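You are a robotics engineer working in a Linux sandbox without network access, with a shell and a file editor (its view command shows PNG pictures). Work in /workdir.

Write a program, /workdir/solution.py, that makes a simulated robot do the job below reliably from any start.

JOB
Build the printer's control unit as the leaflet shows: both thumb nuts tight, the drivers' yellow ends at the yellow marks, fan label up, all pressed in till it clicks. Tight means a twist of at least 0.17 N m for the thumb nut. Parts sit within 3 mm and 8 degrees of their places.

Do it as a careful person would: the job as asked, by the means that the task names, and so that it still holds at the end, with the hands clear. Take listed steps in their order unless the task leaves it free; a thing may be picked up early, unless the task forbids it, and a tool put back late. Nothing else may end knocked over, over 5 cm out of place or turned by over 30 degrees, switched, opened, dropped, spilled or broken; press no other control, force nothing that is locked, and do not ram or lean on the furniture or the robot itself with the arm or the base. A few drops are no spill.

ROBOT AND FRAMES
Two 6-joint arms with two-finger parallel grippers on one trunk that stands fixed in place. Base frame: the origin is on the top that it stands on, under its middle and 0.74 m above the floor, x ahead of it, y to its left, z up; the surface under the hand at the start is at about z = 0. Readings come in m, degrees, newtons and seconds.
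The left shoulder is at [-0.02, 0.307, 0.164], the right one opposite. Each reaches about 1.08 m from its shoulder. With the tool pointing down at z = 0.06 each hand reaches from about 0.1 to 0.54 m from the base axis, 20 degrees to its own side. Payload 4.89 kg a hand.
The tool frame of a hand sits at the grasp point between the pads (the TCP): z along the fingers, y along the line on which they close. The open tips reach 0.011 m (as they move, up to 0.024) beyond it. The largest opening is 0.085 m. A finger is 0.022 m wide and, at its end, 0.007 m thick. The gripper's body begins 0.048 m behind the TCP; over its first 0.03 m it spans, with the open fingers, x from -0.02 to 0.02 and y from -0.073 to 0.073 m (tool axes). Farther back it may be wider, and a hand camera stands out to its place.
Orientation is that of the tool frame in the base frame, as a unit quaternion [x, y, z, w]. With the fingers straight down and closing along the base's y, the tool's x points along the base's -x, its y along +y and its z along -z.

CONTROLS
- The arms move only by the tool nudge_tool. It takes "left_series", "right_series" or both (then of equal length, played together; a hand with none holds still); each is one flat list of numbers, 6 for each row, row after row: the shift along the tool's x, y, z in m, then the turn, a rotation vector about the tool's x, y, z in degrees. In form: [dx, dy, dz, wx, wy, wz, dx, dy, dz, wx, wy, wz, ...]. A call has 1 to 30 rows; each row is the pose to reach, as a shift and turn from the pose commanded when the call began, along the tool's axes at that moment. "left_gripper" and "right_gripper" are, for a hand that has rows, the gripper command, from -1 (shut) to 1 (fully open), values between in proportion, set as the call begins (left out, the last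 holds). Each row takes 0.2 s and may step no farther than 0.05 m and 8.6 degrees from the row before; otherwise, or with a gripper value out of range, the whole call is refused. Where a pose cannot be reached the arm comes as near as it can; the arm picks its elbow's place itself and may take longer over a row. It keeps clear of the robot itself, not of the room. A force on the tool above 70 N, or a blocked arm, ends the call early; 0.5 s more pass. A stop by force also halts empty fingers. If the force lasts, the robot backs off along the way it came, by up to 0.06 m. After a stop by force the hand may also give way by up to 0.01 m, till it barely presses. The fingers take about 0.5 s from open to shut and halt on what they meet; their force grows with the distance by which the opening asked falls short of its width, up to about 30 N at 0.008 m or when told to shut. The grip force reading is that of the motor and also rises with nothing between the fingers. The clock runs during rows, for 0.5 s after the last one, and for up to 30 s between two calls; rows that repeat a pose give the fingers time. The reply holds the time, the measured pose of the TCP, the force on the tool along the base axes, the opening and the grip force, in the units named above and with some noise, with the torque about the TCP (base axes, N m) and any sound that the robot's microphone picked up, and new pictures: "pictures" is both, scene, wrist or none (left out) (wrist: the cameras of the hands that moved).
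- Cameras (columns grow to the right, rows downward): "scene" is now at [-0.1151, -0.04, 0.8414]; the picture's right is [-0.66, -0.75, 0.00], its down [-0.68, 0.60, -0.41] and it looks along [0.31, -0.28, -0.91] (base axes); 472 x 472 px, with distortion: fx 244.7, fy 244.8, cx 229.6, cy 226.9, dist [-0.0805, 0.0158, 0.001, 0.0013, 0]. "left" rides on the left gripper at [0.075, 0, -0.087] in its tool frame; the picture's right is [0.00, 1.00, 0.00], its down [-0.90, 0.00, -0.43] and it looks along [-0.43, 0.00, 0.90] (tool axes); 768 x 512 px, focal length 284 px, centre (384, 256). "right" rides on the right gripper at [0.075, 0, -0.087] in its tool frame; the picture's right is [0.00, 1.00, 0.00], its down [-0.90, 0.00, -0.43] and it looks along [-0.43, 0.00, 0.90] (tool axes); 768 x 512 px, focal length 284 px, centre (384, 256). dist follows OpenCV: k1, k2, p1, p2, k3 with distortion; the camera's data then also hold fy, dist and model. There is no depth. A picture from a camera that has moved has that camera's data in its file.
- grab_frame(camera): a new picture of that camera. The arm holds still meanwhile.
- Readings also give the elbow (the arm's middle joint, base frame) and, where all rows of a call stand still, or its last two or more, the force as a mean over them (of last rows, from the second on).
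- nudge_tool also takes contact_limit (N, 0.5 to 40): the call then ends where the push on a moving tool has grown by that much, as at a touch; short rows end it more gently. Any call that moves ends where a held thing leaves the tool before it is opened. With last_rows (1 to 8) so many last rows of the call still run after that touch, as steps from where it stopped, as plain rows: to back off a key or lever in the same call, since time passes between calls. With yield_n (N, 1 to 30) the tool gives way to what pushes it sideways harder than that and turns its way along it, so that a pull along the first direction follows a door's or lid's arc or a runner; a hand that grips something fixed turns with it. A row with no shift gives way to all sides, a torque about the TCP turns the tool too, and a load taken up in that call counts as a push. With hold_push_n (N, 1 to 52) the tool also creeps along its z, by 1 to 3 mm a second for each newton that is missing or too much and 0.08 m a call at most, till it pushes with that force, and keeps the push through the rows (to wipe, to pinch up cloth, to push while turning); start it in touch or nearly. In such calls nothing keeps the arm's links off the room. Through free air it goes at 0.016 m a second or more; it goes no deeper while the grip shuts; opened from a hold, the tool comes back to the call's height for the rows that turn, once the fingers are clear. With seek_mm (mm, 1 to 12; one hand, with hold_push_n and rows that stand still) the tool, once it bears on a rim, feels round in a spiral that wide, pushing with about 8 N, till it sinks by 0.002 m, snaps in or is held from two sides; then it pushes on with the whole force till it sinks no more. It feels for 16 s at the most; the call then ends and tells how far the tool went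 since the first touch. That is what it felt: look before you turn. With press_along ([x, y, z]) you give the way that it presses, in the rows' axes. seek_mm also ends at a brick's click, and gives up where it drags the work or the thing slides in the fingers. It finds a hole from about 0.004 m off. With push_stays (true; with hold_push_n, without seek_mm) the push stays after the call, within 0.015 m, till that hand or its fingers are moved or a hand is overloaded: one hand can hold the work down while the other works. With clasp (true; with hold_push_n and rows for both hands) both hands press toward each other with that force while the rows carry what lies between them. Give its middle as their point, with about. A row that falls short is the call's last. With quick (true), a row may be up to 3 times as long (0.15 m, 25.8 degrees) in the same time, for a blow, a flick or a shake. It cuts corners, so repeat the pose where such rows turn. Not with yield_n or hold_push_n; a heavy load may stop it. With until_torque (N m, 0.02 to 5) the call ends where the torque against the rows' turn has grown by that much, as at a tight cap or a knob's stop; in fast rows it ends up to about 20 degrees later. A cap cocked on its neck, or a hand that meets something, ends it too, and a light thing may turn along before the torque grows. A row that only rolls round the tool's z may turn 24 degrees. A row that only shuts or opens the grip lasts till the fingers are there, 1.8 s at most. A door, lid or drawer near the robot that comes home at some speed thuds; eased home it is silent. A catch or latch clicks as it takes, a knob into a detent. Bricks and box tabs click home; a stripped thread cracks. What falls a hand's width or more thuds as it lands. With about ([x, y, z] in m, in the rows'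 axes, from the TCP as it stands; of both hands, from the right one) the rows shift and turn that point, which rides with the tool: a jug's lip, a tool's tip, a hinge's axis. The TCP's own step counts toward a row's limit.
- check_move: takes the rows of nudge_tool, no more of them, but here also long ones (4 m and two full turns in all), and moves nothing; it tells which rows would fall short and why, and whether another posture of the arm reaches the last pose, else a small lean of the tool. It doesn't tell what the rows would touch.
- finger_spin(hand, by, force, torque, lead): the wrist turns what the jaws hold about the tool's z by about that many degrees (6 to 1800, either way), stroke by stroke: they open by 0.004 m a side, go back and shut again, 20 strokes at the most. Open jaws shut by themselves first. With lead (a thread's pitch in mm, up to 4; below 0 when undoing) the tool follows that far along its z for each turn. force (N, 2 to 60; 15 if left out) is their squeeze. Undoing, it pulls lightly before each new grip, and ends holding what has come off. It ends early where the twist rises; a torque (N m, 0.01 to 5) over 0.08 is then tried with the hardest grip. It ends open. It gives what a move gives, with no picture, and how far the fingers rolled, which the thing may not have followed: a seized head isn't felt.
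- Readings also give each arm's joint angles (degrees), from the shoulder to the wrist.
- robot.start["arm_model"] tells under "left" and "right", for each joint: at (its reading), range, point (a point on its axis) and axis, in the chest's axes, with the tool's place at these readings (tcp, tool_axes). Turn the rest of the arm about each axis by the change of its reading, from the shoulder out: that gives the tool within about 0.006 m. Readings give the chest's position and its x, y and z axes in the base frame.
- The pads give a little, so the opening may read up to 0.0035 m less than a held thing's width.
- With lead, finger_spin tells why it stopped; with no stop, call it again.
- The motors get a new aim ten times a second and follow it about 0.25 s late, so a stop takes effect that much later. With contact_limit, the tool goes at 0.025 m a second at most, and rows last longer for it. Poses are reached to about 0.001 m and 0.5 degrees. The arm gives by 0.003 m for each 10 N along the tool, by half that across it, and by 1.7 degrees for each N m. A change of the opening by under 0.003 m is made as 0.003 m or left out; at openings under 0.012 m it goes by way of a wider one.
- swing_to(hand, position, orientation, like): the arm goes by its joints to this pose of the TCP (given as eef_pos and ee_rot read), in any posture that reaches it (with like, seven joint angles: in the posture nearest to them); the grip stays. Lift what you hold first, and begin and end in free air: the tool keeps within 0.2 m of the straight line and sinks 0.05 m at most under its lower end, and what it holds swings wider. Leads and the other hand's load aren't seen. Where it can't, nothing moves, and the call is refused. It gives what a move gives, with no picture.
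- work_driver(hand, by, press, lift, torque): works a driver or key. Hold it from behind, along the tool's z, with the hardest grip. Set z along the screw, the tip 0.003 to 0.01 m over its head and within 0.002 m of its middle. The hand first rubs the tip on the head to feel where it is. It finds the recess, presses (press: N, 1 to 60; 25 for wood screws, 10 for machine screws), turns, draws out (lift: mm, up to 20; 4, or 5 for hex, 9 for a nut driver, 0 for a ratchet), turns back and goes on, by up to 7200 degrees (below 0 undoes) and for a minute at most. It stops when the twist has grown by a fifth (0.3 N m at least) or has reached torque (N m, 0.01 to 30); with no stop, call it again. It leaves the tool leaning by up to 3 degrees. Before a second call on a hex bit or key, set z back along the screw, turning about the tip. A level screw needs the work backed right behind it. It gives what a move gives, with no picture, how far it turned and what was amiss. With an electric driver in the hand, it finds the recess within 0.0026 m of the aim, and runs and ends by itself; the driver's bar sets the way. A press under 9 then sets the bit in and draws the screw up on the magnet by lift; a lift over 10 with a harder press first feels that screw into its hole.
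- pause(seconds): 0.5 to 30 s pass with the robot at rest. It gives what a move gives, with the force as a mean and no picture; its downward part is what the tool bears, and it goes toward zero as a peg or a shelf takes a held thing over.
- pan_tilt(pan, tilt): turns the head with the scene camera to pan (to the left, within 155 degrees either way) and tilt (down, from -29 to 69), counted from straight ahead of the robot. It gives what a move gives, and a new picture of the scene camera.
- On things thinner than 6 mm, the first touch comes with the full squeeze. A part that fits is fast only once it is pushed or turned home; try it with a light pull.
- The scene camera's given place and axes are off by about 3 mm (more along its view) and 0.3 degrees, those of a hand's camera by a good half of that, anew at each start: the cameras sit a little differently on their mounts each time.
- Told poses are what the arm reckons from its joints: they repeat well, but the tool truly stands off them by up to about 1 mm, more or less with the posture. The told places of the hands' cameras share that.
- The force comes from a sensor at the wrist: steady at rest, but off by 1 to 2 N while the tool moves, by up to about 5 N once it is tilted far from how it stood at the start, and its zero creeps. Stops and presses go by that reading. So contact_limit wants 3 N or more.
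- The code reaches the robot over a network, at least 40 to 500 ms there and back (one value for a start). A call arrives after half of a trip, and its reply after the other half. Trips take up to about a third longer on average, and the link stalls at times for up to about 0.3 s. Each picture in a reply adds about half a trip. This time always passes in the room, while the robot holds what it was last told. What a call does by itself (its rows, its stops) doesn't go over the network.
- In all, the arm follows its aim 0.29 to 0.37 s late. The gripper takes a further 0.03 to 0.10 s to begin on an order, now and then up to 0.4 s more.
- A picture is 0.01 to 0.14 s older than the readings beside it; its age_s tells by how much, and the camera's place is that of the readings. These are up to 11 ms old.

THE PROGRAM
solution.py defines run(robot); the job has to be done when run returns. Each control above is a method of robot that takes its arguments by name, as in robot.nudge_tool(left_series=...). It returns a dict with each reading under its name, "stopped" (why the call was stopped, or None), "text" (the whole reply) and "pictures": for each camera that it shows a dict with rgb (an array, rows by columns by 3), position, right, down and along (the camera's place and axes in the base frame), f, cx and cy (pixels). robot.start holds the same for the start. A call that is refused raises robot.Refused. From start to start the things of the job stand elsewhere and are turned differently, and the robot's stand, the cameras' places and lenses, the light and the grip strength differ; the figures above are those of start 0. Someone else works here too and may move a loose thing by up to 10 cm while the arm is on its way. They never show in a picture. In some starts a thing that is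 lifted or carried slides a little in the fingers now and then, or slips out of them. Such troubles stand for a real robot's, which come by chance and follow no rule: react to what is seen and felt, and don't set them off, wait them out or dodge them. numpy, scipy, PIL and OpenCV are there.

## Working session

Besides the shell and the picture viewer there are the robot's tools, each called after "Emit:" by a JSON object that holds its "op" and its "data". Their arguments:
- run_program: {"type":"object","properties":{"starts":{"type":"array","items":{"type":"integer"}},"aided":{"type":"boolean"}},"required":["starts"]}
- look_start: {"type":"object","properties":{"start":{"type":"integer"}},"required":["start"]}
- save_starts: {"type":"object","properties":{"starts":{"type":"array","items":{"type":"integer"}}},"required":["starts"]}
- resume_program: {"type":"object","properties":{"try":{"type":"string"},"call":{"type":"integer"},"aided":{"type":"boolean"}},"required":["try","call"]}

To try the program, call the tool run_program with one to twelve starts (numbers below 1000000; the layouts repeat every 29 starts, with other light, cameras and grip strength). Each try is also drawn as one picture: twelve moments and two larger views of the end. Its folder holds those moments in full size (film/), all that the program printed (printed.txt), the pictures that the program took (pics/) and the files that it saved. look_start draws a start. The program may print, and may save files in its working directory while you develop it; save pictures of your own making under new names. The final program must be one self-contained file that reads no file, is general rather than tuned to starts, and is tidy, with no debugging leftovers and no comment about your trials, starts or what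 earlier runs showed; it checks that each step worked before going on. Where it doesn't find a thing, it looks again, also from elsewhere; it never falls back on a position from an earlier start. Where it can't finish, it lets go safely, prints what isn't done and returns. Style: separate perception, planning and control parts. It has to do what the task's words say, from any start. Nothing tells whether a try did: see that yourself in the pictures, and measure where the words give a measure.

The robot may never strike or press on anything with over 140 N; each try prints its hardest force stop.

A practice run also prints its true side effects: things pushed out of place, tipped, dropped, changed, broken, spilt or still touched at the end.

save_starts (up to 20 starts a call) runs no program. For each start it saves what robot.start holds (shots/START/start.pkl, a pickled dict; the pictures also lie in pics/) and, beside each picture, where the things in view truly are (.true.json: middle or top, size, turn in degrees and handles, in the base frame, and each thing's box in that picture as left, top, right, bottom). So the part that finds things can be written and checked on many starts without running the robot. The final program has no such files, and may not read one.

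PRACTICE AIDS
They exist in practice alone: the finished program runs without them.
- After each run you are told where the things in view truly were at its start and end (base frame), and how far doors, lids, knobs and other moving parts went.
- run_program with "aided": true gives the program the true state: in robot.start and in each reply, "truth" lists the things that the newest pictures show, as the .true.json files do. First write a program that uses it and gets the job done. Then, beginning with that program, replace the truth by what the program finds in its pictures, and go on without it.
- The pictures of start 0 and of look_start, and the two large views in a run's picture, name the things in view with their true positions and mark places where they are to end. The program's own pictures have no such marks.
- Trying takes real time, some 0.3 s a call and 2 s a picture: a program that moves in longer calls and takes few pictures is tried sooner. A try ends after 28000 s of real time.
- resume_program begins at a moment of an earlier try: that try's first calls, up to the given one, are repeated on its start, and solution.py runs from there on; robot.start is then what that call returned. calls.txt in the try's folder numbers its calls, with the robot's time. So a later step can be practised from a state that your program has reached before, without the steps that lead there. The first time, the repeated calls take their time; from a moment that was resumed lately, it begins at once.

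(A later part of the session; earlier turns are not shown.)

```bash
cd /workdir; cat src/10_geometry.py src/20_models.py
```

```text
import functools
import itertools
from collections import namedtuple

import cv2
import numpy as np
from scipy import ndimage
from scipy.spatial.transform import Rotation

MM = 1e-3
DEG = np.pi / 180
UP = np.array([0.0, 0.0, 1.0])


# =============================================================================
# Geometry: poses are 4 x 4 matrices, lengths are metres, angles radians
# =============================================================================

def unit(v):
    return np.asarray(v, float) / np.linalg.norm(v)


def pose(position=(0, 0, 0), rotation=None):
    out = np.eye(4)
    out[:3, 3] = position
    if rotation is not None:
        out[:3, :3] = rotation
    return out


def turn(axis, angle):
    """Rotation about the x (0), y (1) or z (2) axis."""
    out, i, j = np.eye(3), (axis + 1) % 3, (axis + 2) % 3
    out[i, i] = out[j, j] = np.cos(angle)
    out[j, i] = np.sin(angle)
    out[i, j] = -out[j, i]
    return out


def flat_pose(x, y, z, yaw):
    return pose((x, y, z), turn(2, yaw))


def yaw_of(frame):
    return np.arctan2(frame[1, 0], frame[0, 0])


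def wrap(angle):
    return (angle + np.pi) % (2 * np.pi) - np.pi


def inverse(frame):
    return pose(-frame[:3, :3].T @ frame[:3, 3], frame[:3, :3].T)


def apply(frame, points):
    return np.asarray(points) @ frame[:3, :3].T + frame[:3, 3]


def shifted(frame, offset):
    return pose(frame[:3, 3] + offset, frame[:3, :3])


def axes_from(z, y):
    z = unit(z)
    y = unit(y - z * np.dot(y, z))
    return np.column_stack([np.cross(y, z), y, z])


def angle_between(a, b):
    return np.arccos(np.clip((np.trace(a[:3, :3].T @ b[:3, :3]) - 1) / 2, -1, 1))


def distance(a, b):
    return np.linalg.norm(a[:3, 3] - b[:3, 3])


def twisted(frame, twist, centre):
    """The frame shifted by twist[:3] and turned by twist[3:] about a point."""
    rotation = Rotation.from_rotvec(twist[3:]).as_matrix()
    return pose(centre - rotation @ centre + twist[:3], rotation) @ frame


Piece = namedtuple('Piece', 'material outline z0 z1')


def block(material, x, y, width, depth, z0, z1):
    """An upright box; all measures in mm."""
    corners = np.array([(-1, -1), (1, -1), (1, 1), (-1, 1)]) * (width / 2, depth / 2)
    return [Piece(material, (corners + (x, y)) * MM, z0 * MM, z1 * MM)]


def rod(material, x, y, radius, z0, z1, sides=12):
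    """An upright round or hexagonal rod; all measures in mm."""
    angles = np.arange(sides) * 2 * np.pi / sides
    corners = radius * np.column_stack([np.cos(angles), np.sin(angles)])
    return [Piece(material, (corners + (x, y)) * MM, z0 * MM, z1 * MM)]


def socket(material, x, y, width, depth, z0, z1, wall):
    """Four walls round an opening; all measures in mm."""
    pieces = block(material + ' floor', x, y, width - 2 * wall, depth - 2 * wall, z0, z0 + 0.3)
    for side in (-1, 1):
        pieces += block(material, x + side * (width - wall) / 2, y, wall, depth, z0, z1)
        pieces += block(material, x, y + side * (depth - wall) / 2, width - 2 * wall, wall, z0, z1)
    return pieces


class Shape:
    """Upright prisms. Faces of one material that look the same way share a shade."""

    def __init__(self, pieces):
        self.pieces = pieces
        vertices, normals, self.faces, self.shade_of, shades = [], [], [], [], {}
        for piece in pieces:
            n, first = len(piece.outline), len(vertices)
            vertices += [(x, y, z) for z in (piece.z0, piece.z1) for x, y in piece.outline]
            faces = [(range(n, 2 * n), UP)]
            if piece.z1 - piece.z0 > 0.35 * MM:
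                faces.append((range(n), -UP))
                for i in range(n):
                    j = (i + 1) % n
                    dx, dy = piece.outline[j] - piece.outline[i]
                    faces.append(((i, j, n + j, n + i), unit((dy, -dx, 0))))
            for corners, normal in faces:
                key = piece.material, tuple(np.round(normal * 2.2).astype(int))
                self.shade_of.append(shades.setdefault(key, len(shades) + 1))
                self.faces.append(first + np.array(corners))
                normals.append(normal)
        self.vertices, self.normals = np.array(vertices), np.array(normals)
        self.anchors = self.vertices[[face[0] for face in self.faces]]
        self.materials = np.array(['open'] + [material.split()[0] for material, _ in shades])
        self.low, self.high = self.vertices.min(0), self.vertices.max(0)
        self.centre = (self.low + self.high) / 2
        self.radius = np.linalg.norm(self.high - self.low) / 2
        volumes = [cv2.contourArea(np.float32(p.outline / MM)) * (p.z1 - p.z0) for p in pieces]
        self.mass_centre = np.average([(*p.outline.mean(0), (p.z0 + p.z1) / 2) for p in pieces], 0, volumes)


# =============================================================================
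# The kit: shapes (mm, origin under the middle), handles and places
# =============================================================================

def placed(pieces, frame):
    """The pieces shifted and turned about z by a frame."""
    return [Piece(piece.material, piece.outline @ frame[:2, :2].T + frame[:2, 3],
                  piece.z0 + frame[2, 3], piece.z1 + frame[2, 3]) for piece in pieces]


def pin_headers(spacing, count, top):
    pieces = []
    for x in (-spacing / 2, spacing / 2):
        pieces += block('black', x, 0, 2.5, 2.54 * count, 5.9, top)
        for i in range(count):
            pieces += block('brass', x, (i - (count - 1) / 2) * 2.54, 1, 1, 0, 5.9)
    return pieces


def driver_pieces():
    return (pin_headers(12.7, 8, 8) + block('purple', 0, 0, 15.2, 20.7, 8, 9.6)
            + block('navy', 0, 2.5, 12, 12, 9.6, 23.6) + block('yellow', 0, -7.15, 9.7, 5.3, 9.6, 14.6))


def relay_pieces():
    return pin_headers(14, 4, 8.1) + block('white', 0, 0, 19.6, 15.7, 8.1, 24)


def radio_pieces():
    return (pin_headers(21, 8, 8.3) + block('black pcb', 0, 0, 24, 22, 8.3, 10)
            + block('steel', 0, 0, 16.6, 16.4, 10, 19.4) + rod('brass nut', 0, 0, 3, 19.4, 23, 6)
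            + rod('black antenna', 0, 0, 4.4, 23, 37.5))


def terminal_pieces():
    pieces = block('green', 0, 0, 18.6, 12.6, 7, 20.8) + block('green plug', 0, 0, 15.2, 8.5, 0, 7)
    for x in (-4.5, 4.5):
        pieces += rod('black', x, 0, 2, 20.8, 20.9, 8)
        pieces += block('copper', x, -4.6, 4.2, 1.6, 20.8, 21.6) + block('copper', x, 4.6, 4.2, 1.6, 20.8, 21.6)
    return pieces


def fuse_pieces(colour):
    return (block(colour, 0, 0, 5, 18.8, 6.8, 19)
            + block('steel', 0, -4.7, 0.8, 5.3, 0, 6.8) + block('steel', 0, 4.7, 0.8, 5.3, 0, 6.8))


def nut_pieces():
    return (rod('brass', 0, 0, 11.8, 8, 18, 24) + rod('brass collar', 0, 0, 7, 0, 8)
            + rod('black', 0, 0, 3, 18, 18.1))


def fan_pieces():
    pieces = (block('black', 0, 0, 50, 50, 0, 15) + rod('black well', 0, 0, 23.1, 15, 15.05, 24)
              + block('black', 0, 0, 46, 2.6, 15, 15.1) + block('black', 0, 0, 2.6, 46, 15, 15.1)
              + rod('white', 0, 0, 10.4, 15, 15.2, 24))
    for x, y in itertools.product((-20, 20), repeat=2):
        pieces += rod('black hole', x, y, 3, 15, 15.05)
    return pieces


def bridge_pieces():
    pieces = block('orange', 0, 0, 52, 128, 50, 54) + rod('open', 0, 0, 14, 54, 54.05, 16)
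    for side in (-1, 1):
        pieces += block('orange', 0, side * 62, 52, 4, 8.3, 50) + block('orange', 0, side * 62, 39, 4, 0, 8.3)
        pieces += block('orange', side * 24.5, 0, 3, 120, 42, 50)
    for x, y in itertools.product((-20, 20), repeat=2):
        pieces += rod('orange peg', x, y, 2.6, 54, 64, 8)
    return pieces


DRIVER_XS, TERMINAL_XS = (-64, -34.5, -5, 24.5, 54), (-46, -17, 12)
STUDS, POSTS = ((-78, -43), (78, 43)), ((-78, 16), (78, -43))
BOARD_TOP, SOCKET_TOP = 2, 10.2
BOARD_ON_CHASSIS = pose(np.array([-50, 0, 11]) * MM)


def board_pieces():
    def slots(x, y, spacing, length):
        return sum((socket('black', x + side * spacing / 2, y, 5, length, BOARD_TOP, SOCKET_TOP, 0.9)
                    for side in (-1, 1)), [])

    pieces = block('pcb', 0, 0, 170, 100, 0, BOARD_TOP) + slots(-52, -2, 14, 13.7) + slots(52, -2, 21, 23.2)
    for x, y in STUDS + POSTS:
        pieces += rod('brass', x, y, 5.55, BOARD_TOP, 2.05, 16) + rod('open', x, y, 2.7, BOARD_TOP, 2.1)
    for x in DRIVER_XS:
        pieces += slots(x, 31, 12.7, 23.3) + block('yellow', x, 15.6, 12, 4.8, BOARD_TOP, 2.05)
    for x in TERMINAL_XS:
        pieces += socket('green', x, -36, 20, 14, BOARD_TOP, SOCKET_TOP, 1.5)
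    for colour, x in (('red', 39), ('blue', 62)):
        pieces += block(colour, x, -34, 17, 29, BOARD_TOP, 2.05)
        pieces += socket('black', x, -34, 6, 19.7, BOARD_TOP, SOCKET_TOP, 0.9)
    pieces += block('steel', 2.5, -3.1, 34, 16, BOARD_TOP, 5)
    for fin in range(8):
        pieces += block('steel', 2.5 + (fin - 3.5) * 4.6, -3.1, 1.8, 16, 5, 27.7)
    return pieces


def fixture_pieces():
    """The studs, posts, bridge sockets and printed outline, in the frame of the seated board."""
    pieces = []
    for x, y in STUDS + POSTS:
        pieces += rod('brass', x, y, 4.8, -7, 0) + rod('steel', x, y, 2.3, 0, 14 if (x, y) in STUDS else 7, 8)
    for side in (-1, 1):
        pieces += socket('orange', 0, side * 62.5, 47, 10.2, -7, 2, 1.5)
        pieces += block('steel line', 0, side * 49.7, 166, 0.8, -7, -6.95)
        pieces += block('steel line', side * 84.8, 0, 0.8, 96, -7, -6.95)
    return pieces


def chassis_pieces():
    return (block('steel', 0, 0, 304, 144.6, 0, 4) + placed(fixture_pieces(), BOARD_ON_CHASSIS)
            + block('steel supply', 107.2, 7.7, 70.5, 112.2, 4, 40) + block('white', 107.7, -20.5, 60.6, 43.2, 40, 40.05)
            + block('black', 107.5, -53, 58, 10, 4, 17))


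def resting_poses(shape, lying):
    """The ways in which a shape can lie on a table, with its centre of mass over the origin.

    They are upright, the given turns (axis, degrees) and whatever else its outline allows.
    """
    turns = [(0, 0)] + [(axis, angle * DEG) for axis, angle in lying]
    for axis in (0, 1):
        plane = [1 - axis, 2]
        hull = cv2.convexHull(np.float32(shape.vertices[:, plane] / MM))[:, 0] * MM
        for a, b in zip(hull, np.roll(hull, -1, 0)):
            along, up = unit(b - a), np.zeros(3)
            foot = np.dot(shape.mass_centre[plane] - a, along)
            up[plane] = unit(shape.mass_centre[plane] - a - foot * along)
            if 2 * MM < foot < np.linalg.norm(b - a) - 2 * MM:
                turns.append((axis, np.arctan2(up[1] - up[0], up[2])))
    for axis, angle in turns:
        rotation = turn(axis, angle)
        x, y, _ = rotation @ shape.mass_centre
        yield pose((-x, -y, -np.min(shape.vertices @ rotation[2])), rotation)


def stands_firmly(shape, rest):
    """Whether a shape that rests like this would come back from a lean of 12 degrees."""
    points, height = apply(rest, shape.vertices), apply(rest, shape.mass_centre)[2]
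    feet = cv2.convexHull(np.float32(points[points[:, 2] < 2 * MM, :2] / MM))
    return cv2.pointPolygonTest(feet, (0, 0), True) * MM > height * np.tan(12 * DEG)


Handle = namedtuple('Handle', 'axis low high')


def handles(axes, x, y, width, depth, z0, z1):
    """A box (mm) that the fingers may pinch along each of the named axes."""
    low, high = np.array([x - width / 2, y - depth / 2, z0]), np.array([x + width / 2, y + depth / 2, z1])
    return [Handle('xy'.index(axis), low * MM, high * MM) for axis in axes]


class Kind:
    """A kind of part. It looks the same in `symmetry` turns about its z. When it goes into its
    place it sinks by `travel`, and the fingers have to stay `floor` above its foot (both mm)."""

    def __init__(self, name, colour, pieces, grips=(), symmetry=1, travel=0, floor=0, lying=(), marks=None):
        self.name, self.colour, self.shape, self.handles = name, colour, Shape(pieces), grips
        self.marks, self.is_large = Shape(marks) if marks else self.shape, self.shape.radius > 50 * MM
        self.travel, self.floor = travel * MM, floor * MM
        self.twins = [flat_pose(0, 0, 0, 2 * np.pi * i / symmetry) for i in range(symmetry)]
        self.rests = []
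        for rest in resting_poses(self.shape, lying):
            if all((rest @ twin)[2, :3] @ other[2, :3] < 0.95 for twin in self.twins for other in self.rests):
                self.rests.append(rest)
        if self.shape.radius > 90 * MM:
            del self.rests[1:]
        self.firm_rests = [rest for rest in self.rests if stands_firmly(self.shape, rest)]


BOARD = Kind('board', 'pcb', board_pieces(), handles('y', 2.5, -3.1, 34, 16, 12, 27.7), 1, 14, 13)
NUT = Kind('thumb nut', 'brass', nut_pieces(), handles('x', 0, 0, 23.6, 23.6, 8, 18), 12, 12, 10.5)
DRIVER = Kind('driver', 'navy', driver_pieces(),
              handles('x', 0, 2.5, 12, 12, 9.6, 23.6) + handles('y', 0, 0, 15.2, 20.7, 5.9, 9.6), 1, 5.9, 7.5)
RADIO = Kind('radio', 'black', radio_pieces(), handles('xy', 0, 0, 16.6, 16.4, 10, 19.4) + handles('x', 0, 0, 24, 21, 5.9, 10),
             2, 5.9, 7.5, [(0, 100)])
RELAY = Kind('relay', 'white', relay_pieces(), handles('xy', 0, 0, 19.6, 15.7, 8.1, 24), 2, 5.9, 7.5)
TERMINAL = Kind('terminal block', 'green', terminal_pieces(), handles('xy', 0, 0, 18.6, 12.6, 7, 20.8), 2, 7, 8.5)
RED_FUSE, BLUE_FUSE = (Kind(colour + ' fuse', colour, fuse_pieces(colour), handles('xy', 0, 0, 5, 18.8, 6.8, 19), 2, 6.8, 2)
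                       for colour in ('red', 'blue'))
BRIDGE = Kind('fan bridge', 'orange', bridge_pieces(),
              handles('x', 0, 0, 52, 24, 42, 54) + handles('y', 0, -62, 52, 4, 8.3, 42)
              + handles('y', 0, 62, 52, 4, 8.3, 42), 2, 8.3, 12)
FAN = Kind('fan', 'black', fan_pieces(), handles('xy', 0, 0, 50, 50, 0, 15), 4, 10, 2.5)


class Step:
    """A part and its place in the frame of the seated board (mm)."""

    def __init__(self, kind, x, y, z):
        self.kind, self.seat = kind, pose(np.array([x, y, z]) * MM)


LEAFLET = ([Step(BOARD, 0, 0, 0)] + [Step(NUT, x, y, BOARD_TOP) for x, y in STUDS]
           + [Step(DRIVER, x, 31, SOCKET_TOP - 5.9) for x in DRIVER_XS]
           + [Step(RADIO, 52, -2, SOCKET_TOP - 5.9), Step(RELAY, -52, -2, SOCKET_TOP - 5.9)]
           + [Step(TERMINAL, x, -36, SOCKET_TOP - 7) for x in TERMINAL_XS]
           + [Step(RED_FUSE, 39, -34, SOCKET_TOP - 6.8), Step(BLUE_FUSE, 62, -34, SOCKET_TOP - 6.8)]
           + [Step(BRIDGE, 0, 0, -6.3), Step(FAN, 0, 0, 47.7)])
KIT = [step.kind for step in LEAFLET]


def unit_kind(steps):
    """The chassis with the parts of these steps on it."""
    parts = [piece for step in steps for piece in placed(step.kind.shape.pieces, step.seat)
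             if step.kind is BOARD or piece.z1 > (SOCKET_TOP + 0.1) * MM]
    marks = [piece for piece in fixture_pieces() if not (parts and piece.material == 'steel line')] + parts
    return Kind('chassis', 'steel', chassis_pieces() + placed(parts, BOARD_ON_CHASSIS),
                marks=placed(marks, BOARD_ON_CHASSIS))


# =============================================================================
# The robot: gripper geometry and arm kinematics
# =============================================================================

PAD_WIDTH, PAD_LENGTH, PAD_THICKNESS, PAD_CORNER, FULL_GAP = 22 * MM, 37.5 * MM, 6.5 * MM, 3.5 * MM, 85 * MM
SIDEWAYS = pose(rotation=np.array([[0, 0, 1], [1, 0, 0], [0, 1, 0]]))
FACE_ON = pose(rotation=np.array([[0, 1, 0], [0, 0, 1], [1, 0, 0]]))


def fingertip_reach(gap):
    """How far the fingertips stand beyond the TCP at this opening."""
    return np.sqrt(0.0575 ** 2 - (0.037 - (FULL_GAP - gap) / 2) ** 2) - 0.033


def pad_outline(tip):
    """The face of a pad as (z, x) corners in the tool frame."""
    half, c = PAD_WIDTH / 2, PAD_CORNER
    side = [(tip - PAD_LENGTH, half), (tip - c, half), (tip - 0.3 * c, half - 0.3 * c), (tip, half - c)]
    return np.array([(z, -x) for z, x in side] + side[::-1])


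def pads_shape(gap):
    """Both pads, to be drawn at tool @ FACE_ON."""
    outline, pieces = pad_outline(fingertip_reach(gap)), []
    for side in (-1, 1):
        for material, depths in (('pad', (0, 1.3 * MM)), ('finger', (1.3 * MM, PAD_THICKNESS))):
            pieces.append(Piece(f'{material} {side}', outline, *sorted(side * (gap / 2 + np.array(depths)))))
    return Shape(pieces)


def linkage_shape(gap):
    """The palm and the links that carry the pads, to be drawn at tool @ SIDEWAYS."""
    inner, tip = gap / 2 / MM, fingertip_reach(gap) / MM
    knuckle = 68 if inner < 30 else 72
    outlines = [(8, [(inner + 6, tip - 5), (inner + 11, tip - 9), (inner + 14, tip - 22), (inner + 14, tip - 40),
                     (inner + 6, tip - 40)]),
                (14, [(inner, tip - 37), (inner + 11, tip - 36), (inner + 27, tip - 43), (inner + 27, tip - 56),
                      (inner, tip - 50)]),
                (14, [(inner + 20, tip - 44), (inner + 33, tip - 47), (knuckle, -68), (knuckle - 2, -96), (42, -96)]),
                (20, [(inner + 5, tip - 41), (inner + 17, tip - 44), (20, -86), (5, -82), (inner + 2, tip - 50)]),
                (20, [(0, -48), (25, -50), (42, -80), (0, -96)])]
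    return Shape([Piece('link', cv2.convexHull(np.float32(outline) * np.float32((side, 1)))[:, 0] * MM,
                        -half * MM, half * MM) for half, outline in outlines for side in (-1, 1)])


def edge_points(shape, spacing):
    """Points along all edges of a shape."""
    points = []
    for piece in shape.pieces:
        rim = np.vstack([np.linspace(a, b, int(np.linalg.norm(b - a) / spacing) + 1, endpoint=False)
                         for a, b in zip(piece.outline, np.roll(piece.outline, -1, 0))])
        for z in np.linspace(piece.z0, piece.z1, int((piece.z1 - piece.z0) / spacing) + 2):
            corners = rim if z in (piece.z0, piece.z1) else piece.outline
            points.append(np.column_stack([corners, np.full(len(corners), z)]))
    return np.vstack(points)


def housing_points():
    """The gripper's housing, the camera on its stalk and the box opposite, in the tool frame."""
    pieces = block('box', -44, 0, 28, 28, -121, -87) + block('stalk', 55, 0, 36, 10, -125, -108)
    for z in range(-105, -280, -25):
        pieces += rod('housing', 0, 0, 38, z - 12, z, 20)
    camera = apply(pose((0.08, 0, -0.101), turn(1, -25 * DEG)),
                   edge_points(Shape(block('camera', 0, 0, 24, 24, -12, 12)), 9 * MM))
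    return np.vstack([edge_points(Shape(pieces), 13 * MM), camera])


@functools.cache
def gripper_points(gap_mm):
    """Points on the pads, and points on the rest of the gripper, in the tool frame."""
    pads = apply(FACE_ON, edge_points(pads_shape(gap_mm * MM), 2.5 * MM))
    links = apply(SIDEWAYS, edge_points(linkage_shape(gap_mm * MM), 10 * MM))
    return pads, np.vstack([links, housing_points()])


class Chain:
    """The kinematics of one arm, with its elbow up and its wrist not flipped."""
    UPPER, FORE, DROP, OFFSET, TOOL = 0.425, 0.392, 0.1, 0.134, 0.242

    def __init__(self, name, start):
        model = start['arm_model'][name]
        self.side = 1 if name == 'right' else -1
        self.shoulder = np.add(start['chest position'], model['point'][0])
        self.limits = np.delete(model['range'], 2, 0) * DEG
        self.flange = np.array([[-1, 0, 0], [0, 0, self.side], [0, self.side, 0]])

    def _joints_in_plane(self, q):
        """The elbow, the forearm's end and the wrist centre as (outward, sideways, up)."""
        pitch = q[1] + q[2] - q[3]
        elbow = self.UPPER * np.array([np.sin(q[1]), 0, np.cos(q[1])])
        end = elbow + self.FORE * np.array([np.sin(q[1] + q[2]), 0, np.cos(q[1] + q[2])])
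        return elbow, end, end + (self.DROP * np.cos(pitch), self.side * self.OFFSET, -self.DROP * np.sin(pitch))

    def tool(self, q):
        plane = turn(2, self.side * q[0])
        rotation = plane @ turn(1, q[1] + q[2] - q[3]) @ turn(0, -self.side * q[4]) @ turn(1, q[5]) @ self.flange
        wrist = self.shoulder + plane @ self._joints_in_plane(q)[2]
        return pose(wrist + self.TOOL * rotation[:, 2], rotation)

    def solve(self, frame, margin=0.0):
        """The joint angles for a pose of the tool, or None."""
        wrist = frame[:3, 3] - self.TOOL * frame[:3, 2] - self.shoulder
        outward_squared = wrist[0] ** 2 + wrist[1] ** 2 - self.OFFSET ** 2
        if outward_squared < 0.07 ** 2:
            return None
        outward = np.sqrt(outward_squared)
        heading = wrap(np.arctan2(wrist[1], wrist[0]) - np.arctan2(self.side * self.OFFSET, outward))
        local = turn(2, -heading) @ frame[:3, :3]
        bend, pitch = np.arccos(np.clip(self.side * local[1, 2], -1, 1)), np.arctan2(-local[0, 2], -local[2, 2])
        x, z = outward - self.DROP * np.cos(pitch), wrist[2] + self.DROP * np.sin(pitch)
        cosine = (x * x + z * z - self.UPPER ** 2 - self.FORE ** 2) / (2 * self.UPPER * self.FORE)
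        if not -0.93 < cosine < 0.95 or not 15 * DEG < bend < 165 * DEG:
            return None
        elbow = np.arccos(cosine)
        lift = np.arctan2(x, z) - np.arctan2(self.FORE * np.sin(elbow), self.UPPER + self.FORE * cosine)
        roll = (turn(1, pitch) @ turn(0, -self.side * bend)).T @ local @ self.flange.T
        q = np.array([self.side * heading, lift, elbow, (lift + elbow - pitch + np.pi / 2) % (2 * np.pi) - np.pi / 2,
                      bend, np.arctan2(roll[0, 2], roll[0, 0])])
        return q if np.all(q > self.limits[:, 0] + margin) and np.all(q < self.limits[:, 1] - margin) else None

    def spheres(self, q):
        """Rows of (x, y, z, radius) round the base and upper arm, the forearm, the wrist and the hand."""
        def row(a, b, count, radius):
            share = np.arange(count)[:, None] / (count - 1)
            return np.column_stack([a + share * np.subtract(b, a), np.full(count, radius)])

        def moved(frame, *rows):
            rows = np.vstack(rows)
            return np.column_stack([apply(frame, rows[:, :3]), rows[:, 3]])

        elbow, end, wrist = self._joints_in_plane(q)
        plane, aside = pose(self.shoulder, turn(2, self.side * q[0])), np.array([0, self.side * self.OFFSET, 0])
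        return (moved(plane, row((0, 0, -0.16), (0, 0, 0), 5, 0.078), row(0.4 * aside, 1.15 * aside, 3, 0.072),
                      row(aside, elbow + aside, 10, 0.072)),
                moved(plane, row(elbow, end, 10, 0.06)),
                moved(plane, row(end, end + aside, 4, 0.058), row(end + aside, wrist, 3, 0.05)),
                moved(self.tool(q), row((0, 0, -0.27), (0, 0, -0.11), 5, 0.045),
                      [(0.08, 0, -0.1, 0.048), (-0.045, 0, -0.1, 0.036)],
                      row((0, -0.062, -0.085), (0, -0.046, 0), 3, 0.034),
                      row((0, 0.062, -0.085), (0, 0.046, 0), 3, 0.034)))
```

```bash
cd /workdir; cat src/30_fit.py src/32_camera.py src/34_colour.py
```

```text
# =============================================================================
# Perception: pictures, drawing shapes into them and fitting their poses
# =============================================================================

class Picture:
    """A pinhole picture with the pose of its camera (x right, y down, z along)."""

    def __init__(self, rgb, eye, focal, centre, usable=None):
        self.rgb, self.eye, self.focal, self.centre = rgb, eye, focal, np.asarray(centre, float)
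        self.usable = np.ones(rgb.shape[:2], bool) if usable is None else usable
        self.size, self.balance = np.array(rgb.shape[1::-1]), None

    @classmethod
    def from_reply(cls, data):
        rgb, focal, centre = np.asarray(data['rgb']), data['f'], (data['cx'], data['cy'])
        usable = None
        if data.get('dist') is not None:
            lens = np.array([[focal, 0, centre[0]], [0, data.get('fy', focal), centre[1]], [0, 0, 1]])
            ideal = np.array([[focal, 0, centre[0]], [0, focal, centre[1]], [0, 0, 1]])
            u, v = cv2.initUndistortRectifyMap(lens, np.asarray(data['dist'], float), None, ideal,
                                               rgb.shape[1::-1], cv2.CV_32FC1)
            usable = (u >= 0) & (v >= 0) & (u <= rgb.shape[1] - 1) & (v <= rgb.shape[0] - 1)
            rgb = cv2.remap(rgb, u, v, cv2.INTER_CUBIC, borderMode=cv2.BORDER_REPLICATE)
        eye = pose(data['position'], axes_from(data['along'], np.asarray(data['down'], float)))
        return cls(rgb.astype(np.float32) / 255, eye, focal, np.array(centre) - 0.5, usable)

    def reduced(self, factor):
        if factor == 1:
            return self
        size = self.size // factor
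        cut = np.s_[:size[1] * factor, :size[0] * factor]
        rgb = cv2.resize(self.rgb[cut], size, interpolation=cv2.INTER_AREA)
        usable = cv2.resize(self.usable[cut].astype(np.float32), size, interpolation=cv2.INTER_AREA)
        return Picture(rgb, self.eye, self.focal / factor, (self.centre + 0.5) / factor - 0.5, usable > 0.99)

    def project(self, points):
        local = apply(inverse(self.eye), points)
        return self.centre + self.focal * local[..., :2] / np.maximum(local[..., 2:], 5 * MM)

    def rays(self, pixels):
        local = (np.asarray(pixels) - self.centre) / self.focal
        return np.concatenate([local, np.ones_like(local[..., :1])], -1) @ self.eye[:3, :3].T

    def on_level(self, pixels, z):
        """The points at height z that these pixels show."""
        rays = self.rays(pixels)
        return self.eye[:3, 3] + rays * (z - self.eye[2, 3]) / np.minimum(rays[..., 2:], -1e-3)

    def shows(self, points):
        pixels = np.round(self.project(points)).astype(int)
        inside = np.all((pixels >= 0) & (pixels < self.size), -1)
        pixels = np.clip(pixels, 0, self.size - 1)
        return inside & self.usable[pixels[..., 1], pixels[..., 0]]

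    def window(self, shape, frame, margin, clip=True):
        """Left, top, right and bottom of the pixels round a shape."""
        pixels = self.project(apply(frame, shape.vertices))
        low = np.floor(pixels.min(0)).astype(int) - margin
        high = np.ceil(pixels.max(0)).astype(int) + margin + 1
        if clip:
            low, high = np.clip(low, 0, self.size), np.clip(high, 0, self.size)
        return (*low, *high)

    def draw(self, shape, frame, window, fine=1):
        """Shade numbers and inverse depths of a shape, with fine x fine samples a pixel."""
        left, top, right, bottom = window
        size = np.array([right - left, bottom - top]) * fine
        shades, nearness = np.zeros(size[::-1], np.uint16), np.zeros(size[::-1], np.float32)
        local = inverse(self.eye) @ frame
        points, normals = apply(local, shape.vertices), shape.normals @ local[:3, :3].T
        offsets = np.sum(normals * apply(local, shape.anchors), 1)
        focal, centre = self.focal * fine, (self.centre - (left, top) + 0.5) * fine - 0.5
        near = 1 / np.maximum(points[:, 2], 5 * MM)
        pixels = centre + focal * points[:, :2] * near[:, None]
        columns = ((np.arange(size[0]) - centre[0]) / focal).astype(np.float32)
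        rows = ((np.arange(size[1]) - centre[1]) / focal).astype(np.float32)[:, None]
        for index in np.flatnonzero(offsets < -1e-4):
            face = shape.faces[index]
            corners = pixels[face]
            u0, v0 = np.maximum(corners.min(0), 0).astype(int)
            u1, v1 = np.minimum(corners.max(0) + 2, size).astype(int)
            if u1 <= u0 or v1 <= v0:
                continue
            inside = np.zeros((v1 - v0, u1 - u0), np.uint8)
            cv2.fillConvexPoly(inside, np.round((corners - (u0, v0)) * 16).astype(np.int32), 1, shift=4)
            a, b, c = (normals[index] / offsets[index]).tolist()
            plane = np.minimum(a * columns[u0:u1] + (b * rows[v0:v1] + c), float(near[face].max()))
            front = (plane > nearness[v0:v1, u0:u1]) & (inside > 0)
            nearness[v0:v1, u0:u1][front] = plane[front]
            shades[v0:v1, u0:u1][front] = shape.shade_of[index]
        return shades, nearness

    def covered_by(self, shape, frame, margin):
        """The pixels that show a shape or lie within a margin of it."""
        shades, _ = self.draw(shape, frame, (0, 0, *self.size))
        return cv2.dilate(shades, disc(margin)) > 0

    def without(self, shape, frame):
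        """The picture with a shape left out."""
        picture = Picture(self.rgb, self.eye, self.focal, self.centre, self.usable & ~self.covered_by(shape, frame, 4))
        picture.balance = self.balance
        return picture

    def behind(self, spheres):
        """The pixels that are hidden by spheres, given as rows of (x, y, z, radius)."""
        rays = self.rays(np.moveaxis(np.indices(self.size // 4), 0, -1) * 4 + 1.5)
        offsets = spheres[:, :3] - self.eye[:3, 3]
        tangents = np.sqrt(np.maximum(np.sum(offsets ** 2, 1) - spheres[:, 3] ** 2, 1e-6))
        hidden = np.any(rays @ offsets.T > np.linalg.norm(rays, axis=2, keepdims=True) * tangents, 2)
        return cv2.resize(np.uint8(hidden.T), self.size, interpolation=cv2.INTER_NEAREST) > 0


def blur(image, sigma):
    return cv2.GaussianBlur(image, (0, 0), sigma, borderType=cv2.BORDER_REPLICATE)


def local_mean(image, weight, sigma):
    return blur(image * weight[..., None], sigma) / (blur(weight, sigma)[..., None] + 1e-12)


class Overlay:
    """A shape drawn over a picture, each shade in the colour that the picture has there."""
    FINE, SOFTNESS, DETAIL = 3, 1.05, 3.0

    def __init__(self, picture, shape, frame):
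        self.picture, self.shape = picture, shape
        self.window = left, top, right, bottom = picture.window(shape, frame, 9)
        self.empty = min(right - left, bottom - top) < 12
        if self.empty:
            return
        self.seen = blur(picture.rgb[top:bottom, left:right], 0.6)
        self.usable = picture.usable[top:bottom, left:right].astype(np.float32)
        fine, nearness = picture.draw(shape, frame, self.window, self.FINE)
        middle = np.s_[self.FINE // 2::self.FINE, self.FINE // 2::self.FINE]
        self.shades = fine[middle]
        self.nearness = cv2.dilate(np.ascontiguousarray(nearness[middle]), np.ones((5, 5)))
        self.active = (self.nearness > 0) & (self.usable > 0)
        self.empty = self.active.sum() < 30
        if self.empty:
            return
        outside = self.usable * (self.nearness == 0)
        self.ground = local_mean(self.seen, outside + np.float32(1e-4) * self.usable, 2.5)
        self.colours = np.zeros((len(shape.materials), 3), np.float32)
        self.colours += self._shade_means(self.seen)
        for _ in range(2):
            self.colours = np.clip(self.colours + self._shade_means(self.seen - self.paint(fine)), 0, 1)
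        self.painted = self.paint(fine)
        self.residual = self.detail(self.seen - self.painted)[self.active]

    def _shade_means(self, image):
        shades, weight, count = self.shades.ravel(), self.usable.ravel(), len(self.colours)
        sums = [np.bincount(shades, image[..., i].ravel() * weight, count) for i in range(3)]
        area = np.bincount(shades, weight, count)
        fallback = image[self.active].mean(0)
        return ((np.column_stack(sums) + 0.01 * fallback) / (area[:, None] + 0.01)).astype(np.float32)

    def paint(self, fine):
        table = np.zeros((len(self.colours), 4), np.float32)
        table[1:, :3], table[0, 3] = self.colours[1:], 1
        layers = cv2.resize(np.take(table, fine, 0), self.seen.shape[1::-1], interpolation=cv2.INTER_AREA)
        layers = blur(layers, self.SOFTNESS)
        return layers[..., :3] + layers[..., 3:] * self.ground

    def detail(self, image):
        return image - local_mean(image, self.usable + np.float32(1e-4), self.DETAIL)

    def likeness(self):
        """How well the drawn edges match those in the picture, from -1 to 1."""
        if self.empty:
            return 0.0
        seen, painted = self.detail(self.seen)[self.active], self.detail(self.painted)[self.active]
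        return float(np.sum(seen * painted) / np.sqrt(np.sum(seen ** 2) * np.sum(painted ** 2) + 1e-12))

    def slopes(self, twists, centre):
        """How the drawing changes under each of these twists of the shape."""
        rows, columns = np.nonzero(self.active)
        pixels = np.column_stack([columns + self.window[0], rows + self.window[1]])
        points = self.picture.eye[:3, 3] + self.picture.rays(pixels) / self.nearness[self.active][:, None]
        along_u = cv2.Sobel(self.painted, -1, 1, 0, ksize=1, scale=0.5)[self.active]
        along_v = cv2.Sobel(self.painted, -1, 0, 1, ksize=1, scale=0.5)[self.active]
        change, out = np.zeros_like(self.seen), []
        for twist in twists:
            moved = points + 1e-5 * (twist[:3] + np.cross(twist[3:], points - centre))
            flow = (self.picture.project(moved) - pixels) / 1e-5
            change[self.active] = -along_u * flow[:, :1] - along_v * flow[:, 1:]
            out.append(self.detail(change)[self.active].ravel())
        return np.column_stack(out).astype(float)

    def weights(self):
        size = np.sum(self.residual ** 2, 1)
        scale = max(2.5 * np.mean(size), 1e-5)
        return np.repeat(1 / (scale + size), 3)


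def freedoms(rotation, shifts, turns):
    """Twists along and about three axes, each as large as is to be expected (mm, degrees)."""
    twists = np.zeros((6, 6))
    twists[:3, :3] = (rotation * shifts).T * MM
    twists[3:, 3:] = (rotation * turns).T * DEG
    return twists[np.any(twists, 1)]


ON_TABLE = freedoms(np.eye(3), (8, 8, 0), (0, 0, 12))
ON_SUPPORT = freedoms(np.eye(3), (8, 8, 1.5), (0.15, 0.15, 12))


def fit_pose(shape, pictures, guess, twists, reductions=(2, 1), rounds=6):
    """Move a shape along the given twists till its edges lie on those in the pictures.

    Returns the pose and its likeness.
    """
    centre, amounts, frame, overlays = apply(guess, shape.centre), np.zeros(len(twists)), guess, []
    for factor in reductions:
        views = [picture.reduced(factor) for picture in pictures]
        for _ in range(rounds):
            overlays = [Overlay(view, shape, frame) for view in views]
            normal, pull, sweep = np.eye(len(twists)), -amounts, 0.0
            for overlay in overlays:
                if not overlay.empty:
                    slopes = overlay.slopes(twists, centre)
                    weighted = slopes.T * overlay.weights() / 4
                    normal, pull = normal + weighted @ slopes, pull + weighted @ overlay.residual.ravel()
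            step = 1.3 * np.linalg.solve(normal, pull)
            amounts = amounts + step
            before, frame = frame, twisted(guess, amounts @ twists, centre)
            for view in views:
                moves = view.project(apply(frame, shape.vertices)) - view.project(apply(before, shape.vertices))
                sweep = max(sweep, np.abs(moves).max())
            if sweep < 0.08:
                break
    return frame, float(np.mean([overlay.likeness() for overlay in overlays]))


def disc(radius):
    return cv2.getStructuringElement(cv2.MORPH_ELLIPSE, (2 * radius + 1, 2 * radius + 1))


class HandCamera:
    """Where a hand camera truly sits on its gripper, as told by the pads in its picture."""

    def __init__(self, picture, tool, gap):
        self.balance, told_mount = WhiteBalance(), inverse(tool) @ picture.eye
        picture.usable = ~picture.covered_by(linkage_shape(gap), tool @ SIDEWAYS, 0)
        twists = freedoms(tool[:3, :3], (2, 2, 2), (0, 0, 0))
        pads, self.likeness = fit_pose(pads_shape(gap), [picture], tool @ FACE_ON, twists, (3, 2, 1))
        self.error = inverse(picture.eye) @ (tool @ FACE_ON) @ inverse(pads) @ picture.eye
        self.mount = told_mount @ self.error

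    def corrected(self, picture, tool, gap, spheres):
        """The picture with its camera's true place, and with the gripper and these spheres left out."""
        picture.eye = picture.eye @ self.error
        picture.usable = ~(picture.covered_by(linkage_shape(gap), tool @ SIDEWAYS, 4)
                           | picture.covered_by(pads_shape(gap), tool @ FACE_ON, 2) | picture.behind(spheres))
        picture.balance = self.balance
        self.balance.learn(picture)
        return picture


# =============================================================================
# Perception: colours, and searching for parts by them
# =============================================================================

class Colour(namedtuple('Colour', 'red blue light saturation hue shading')):
    """Two opponent chromas, the log of the lightness, and three spreads."""

    def density(self, tones):
        axis = unit((self.red, self.blue)).tolist()
        red, blue, light = tones[..., 0] - self.red, tones[..., 1] - self.blue, tones[..., 2] - self.light
        squares = (((red * axis[0] + blue * axis[1]) / self.saturation) ** 2
                   + ((blue * axis[0] - red * axis[1]) / self.hue) ** 2 + (light / self.shading) ** 2)
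        return np.exp(-np.minimum(squares, 80) / 2) / ((2 * np.pi) ** 1.5 * self.saturation * self.hue * self.shading)


MAT = Colour(-0.25, 0.11, -0.95, 0.025, 0.02, 0.2)
TABLE_COLOURS = (MAT, Colour(-0.22, 0.08, -1.3, 0.03, 0.025, 0.25), Colour(-0.17, 0.04, -1.65, 0.04, 0.03, 0.35),
                 Colour(0.25, -0.155, -0.52, 0.05, 0.02, 0.1), Colour(0.35, -0.22, -0.82, 0.04, 0.02, 0.17),
                 Colour(0.39, -0.245, -1.3, 0.045, 0.02, 0.3), Colour(0.28, -0.105, -1.12, 0.055, 0.016, 0.25))
MATERIAL_COLOURS = {
    'black': Colour(0.01, -0.01, -2.2, 0.12, 0.1, 0.65), 'white': Colour(0.01, -0.01, -0.45, 0.06, 0.045, 0.35),
    'steel': Colour(0.01, -0.01, -0.95, 0.07, 0.05, 0.5), 'brass': Colour(0.39, -0.37, -1.25, 0.24, 0.05, 0.45),
    'yellow': Colour(0.53, -0.6, -0.9, 0.25, 0.05, 0.35), 'copper': Colour(0.29, -0.25, -1.25, 0.25, 0.13, 0.5),
    'orange': Colour(0.9, -0.29, -1.25, 0.3, 0.06, 0.4), 'red': Colour(1.3, -0.07, -1.35, 0.3, 0.05, 0.35),
    'green': Colour(-0.35, -0.43, -1.4, 0.15, 0.06, 0.55), 'pcb': Colour(-0.37, -0.42, -1.8, 0.24, 0.1, 0.45),
    'blue': Colour(-0.66, 0.57, -1.25, 0.18, 0.05, 0.4), 'navy': Colour(-0.6, 0.52, -1.15, 0.25, 0.07, 0.6),
    'purple': Colour(-0.07, 0.41, -1.15, 0.15, 0.08, 0.45)}
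ANY_COLOUR = 0.1


def tones_of(rgb):
    red, green, blue = np.moveaxis(rgb * np.float32((1, 1, 1.07)), -1, 0)
    light = (red + green + blue) / 3 + 0.03
    return np.stack([0.87 * (red - (green + blue) / 2) / light, 0.75 * (blue - green) / light, np.log(light)], -1)


def table_density(tones):
    return sum(colour.density(tones) for colour in TABLE_COLOURS) / len(TABLE_COLOURS)


class WhiteBalance:
    """The colour cast of a camera, taken from the picture that has shown most of the mat."""

    def __init__(self):
        self.cast, self.support = np.zeros(3, np.float32), 50

    def learn(self, picture):
        offsets = (tones_of(picture.rgb[::6, ::6])[picture.usable[::6, ::6]] - MAT[:3]) * (1, 1, 0)
        cast = np.zeros(3)
        for radius in (0.11, 0.08, 0.05, 0.04, 0.03):
            near = np.linalg.norm(offsets - cast, axis=1) < radius
            cast = offsets[near].sum(0) / max(near.sum(), 1)
        if near.sum() > self.support:
            self.cast, self.support = np.float32(cast), near.sum()


class Colouring:
    """What the colours of a picture's pixels say they show."""

    def __init__(self, picture):
        self.picture, self.known = picture, {}
        self.tones = tones_of(blur(picture.rgb, 0.5)) - picture.balance.cast
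        sample = self.tones[picture.usable][::37]
        exposures = np.linspace(-0.5, 0.5, 11)
        fits = [np.log(table_density(sample - UP * exposure) + ANY_COLOUR).sum() - 50 * abs(exposure)
                for exposure in exposures]
        self.tones[..., 2] -= exposures[np.argmax(fits)]
        self.table = table_density(self.tones)
        self.anything = (0.2 * self.table + ANY_COLOUR
                         + sum(colour.density(self.tones) for colour in MATERIAL_COLOURS.values()) / 16)

    def evidence(self, material):
        """The log odds of each pixel for a material against all else; for the table they are at most 0."""
        if material not in self.known:
            if material in MATERIAL_COLOURS:
                odds = np.log((MATERIAL_COLOURS[material].density(self.tones) + ANY_COLOUR / 4) / self.anything)
                odds = np.clip(odds, np.where(self.table > 4 * ANY_COLOUR, -2.5, -1.2), 2)
            else:
                odds = np.clip(np.log((self.table + 1e-9) / self.anything), -1.8, 0)
            self.known[material] = np.float32(odds * self.picture.usable)
        return self.known[material]

    def bare(self):
        """The pixels that surely show bare table."""
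        bare = np.uint8((self.table > 4 * ANY_COLOUR) & self.picture.usable)
        bare = cv2.morphologyEx(cv2.medianBlur(bare, 3), cv2.MORPH_OPEN, disc(3))
        return cv2.erode(cv2.dilate(bare, disc(2)), disc(3)) > 0

    def scores(self, shape, frame, shifts):
        """The evidence for a shape with bare table round it, in square metres, at each shift."""
        picture, centre = self.picture, apply(frame, shape.centre)
        window = picture.window(shape, frame, 5)
        if min(window[2] - window[0], window[3] - window[1]) < 8:
            return np.zeros(len(shifts))
        shades, _ = picture.draw(shape, frame, window)
        near = cv2.dilate(shades, disc(4)) > 0
        stride = int(np.sqrt(near.sum() / 450)) + 1
        rows, columns = np.nonzero(near[::stride, ::stride])
        shades = shades[rows * stride, columns * stride]
        moves = np.round(picture.project(centre + shifts) - picture.project(centre)).astype(int)
        columns = np.clip(columns[:, None] * stride + window[0] + moves[:, 0], 0, picture.size[0] - 1)
        rows = np.clip(rows[:, None] * stride + window[1] + moves[:, 1], 0, picture.size[1] - 1)
        pixels, materials = rows * picture.size[0] + columns, shape.materials[shades]
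        total = sum(self.evidence(material).take(pixels[materials == material]).sum(0) for material in set(materials))
        return total * (stride * apply(inverse(picture.eye), centre)[2] / picture.focal) ** 2

    def match(self, shape, frame):
        """How well a shape's colours agree with the picture, and how much of the table round it
        is bare; both up to 1."""
        picture = self.picture
        rim = int(9 * MM * picture.focal / distance(picture.eye, frame)) + 3
        left, top, right, bottom = window = picture.window(shape, frame, rim)
        if min(right - left, bottom - top) < 8:
            return 0.0, 0.0
        cut = np.s_[top:bottom, left:right]
        shades, usable = picture.draw(shape, frame, window)[0], picture.usable[cut]
        values = [self.evidence(material)[cut][(shape.materials == material)[shades] & usable]
                  for material in set(shape.materials) & set(MATERIAL_COLOURS)]
        weight = sum(np.sqrt(len(value)) for value in values)
        agreement = sum(value.sum() / np.sqrt(max(len(value), 1)) for value in values) / (2 * weight + 10)
        around = (cv2.dilate(shades, disc(rim)) > 0) & (cv2.dilate(shades, disc(2)) == 0) & usable
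        shown = min(1.3 * np.sum(usable & (shades > 0)) / (np.sum(shades > 0) + 1), 1)
        return shown * agreement, shown * np.sum(self.table[cut][around] > ANY_COLOUR) / (around.sum() + 1)


class Sighting(namedtuple('Sighting', 'kind frame likeness agreement bareness')):
    @property
    def worth(self):
        upside_down = self.frame[2, 2] < -0.5
        return self.likeness + self.agreement + self.bareness - 0.2 * upside_down


def likely_poses(kind, colourings, place, reach, count):
    """The resting poses near a place (x, y, z) for which the colours speak most."""
    steps = np.linspace(-reach, reach, 2 * int(min(reach / (1.7 * MM), 8)) + 1)
    shifts = np.array([(x, y, 0) for x in steps for y in steps])
    found = []
    for rest in kind.rests:
        period = 2 * np.pi / (len(kind.twins) if rest[2, 2] > 0.99 else 1)
        options = []
        for yaw in np.arange(0, period - 1e-6, (10 if kind.is_large else 20) * DEG):
            frame = flat_pose(*place, yaw) @ rest
            frame[:2, 3] += place[:2] - apply(frame, kind.shape.centre)[:2]
            scores = sum(colouring.scores(kind.shape, frame, shifts) for colouring in colourings)
            options.append((scores.max(), shifted(frame, shifts[np.argmax(scores)])))
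        found += [option for i, option in enumerate(options)
                  if option[0] >= max(options[i - 1][0], options[(i + 1) % len(options)][0])]
    return [frame for _, frame in sorted(found, key=lambda option: -option[0])[:count]]


def sight(kind, colourings, guess):
    """Fit a part from a guess, and judge the result by its edges and its colours."""
    pictures = [colouring.picture for colouring in colourings]
    size = max(kind.shape.radius * p.focal / distance(p.eye, guess) for p in pictures)
    twists = ON_SUPPORT if kind.is_large else ON_TABLE
    frame, likeness = fit_pose(kind.marks, pictures, guess, twists, [f for f in (4, 2) if size > 11 * f] + [1])
    return Sighting(kind, frame, likeness, *np.mean([c.match(kind.shape, frame) for c in colourings], 0))


def search(kind, colourings, place, reach, count=4):
    """The best sighting of a part near a place."""
    sightings = [sight(kind, colourings, frame) for frame in likely_poses(kind, colourings, place, reach, count)]
    return max(sightings, key=lambda sighting: sighting.worth)
```

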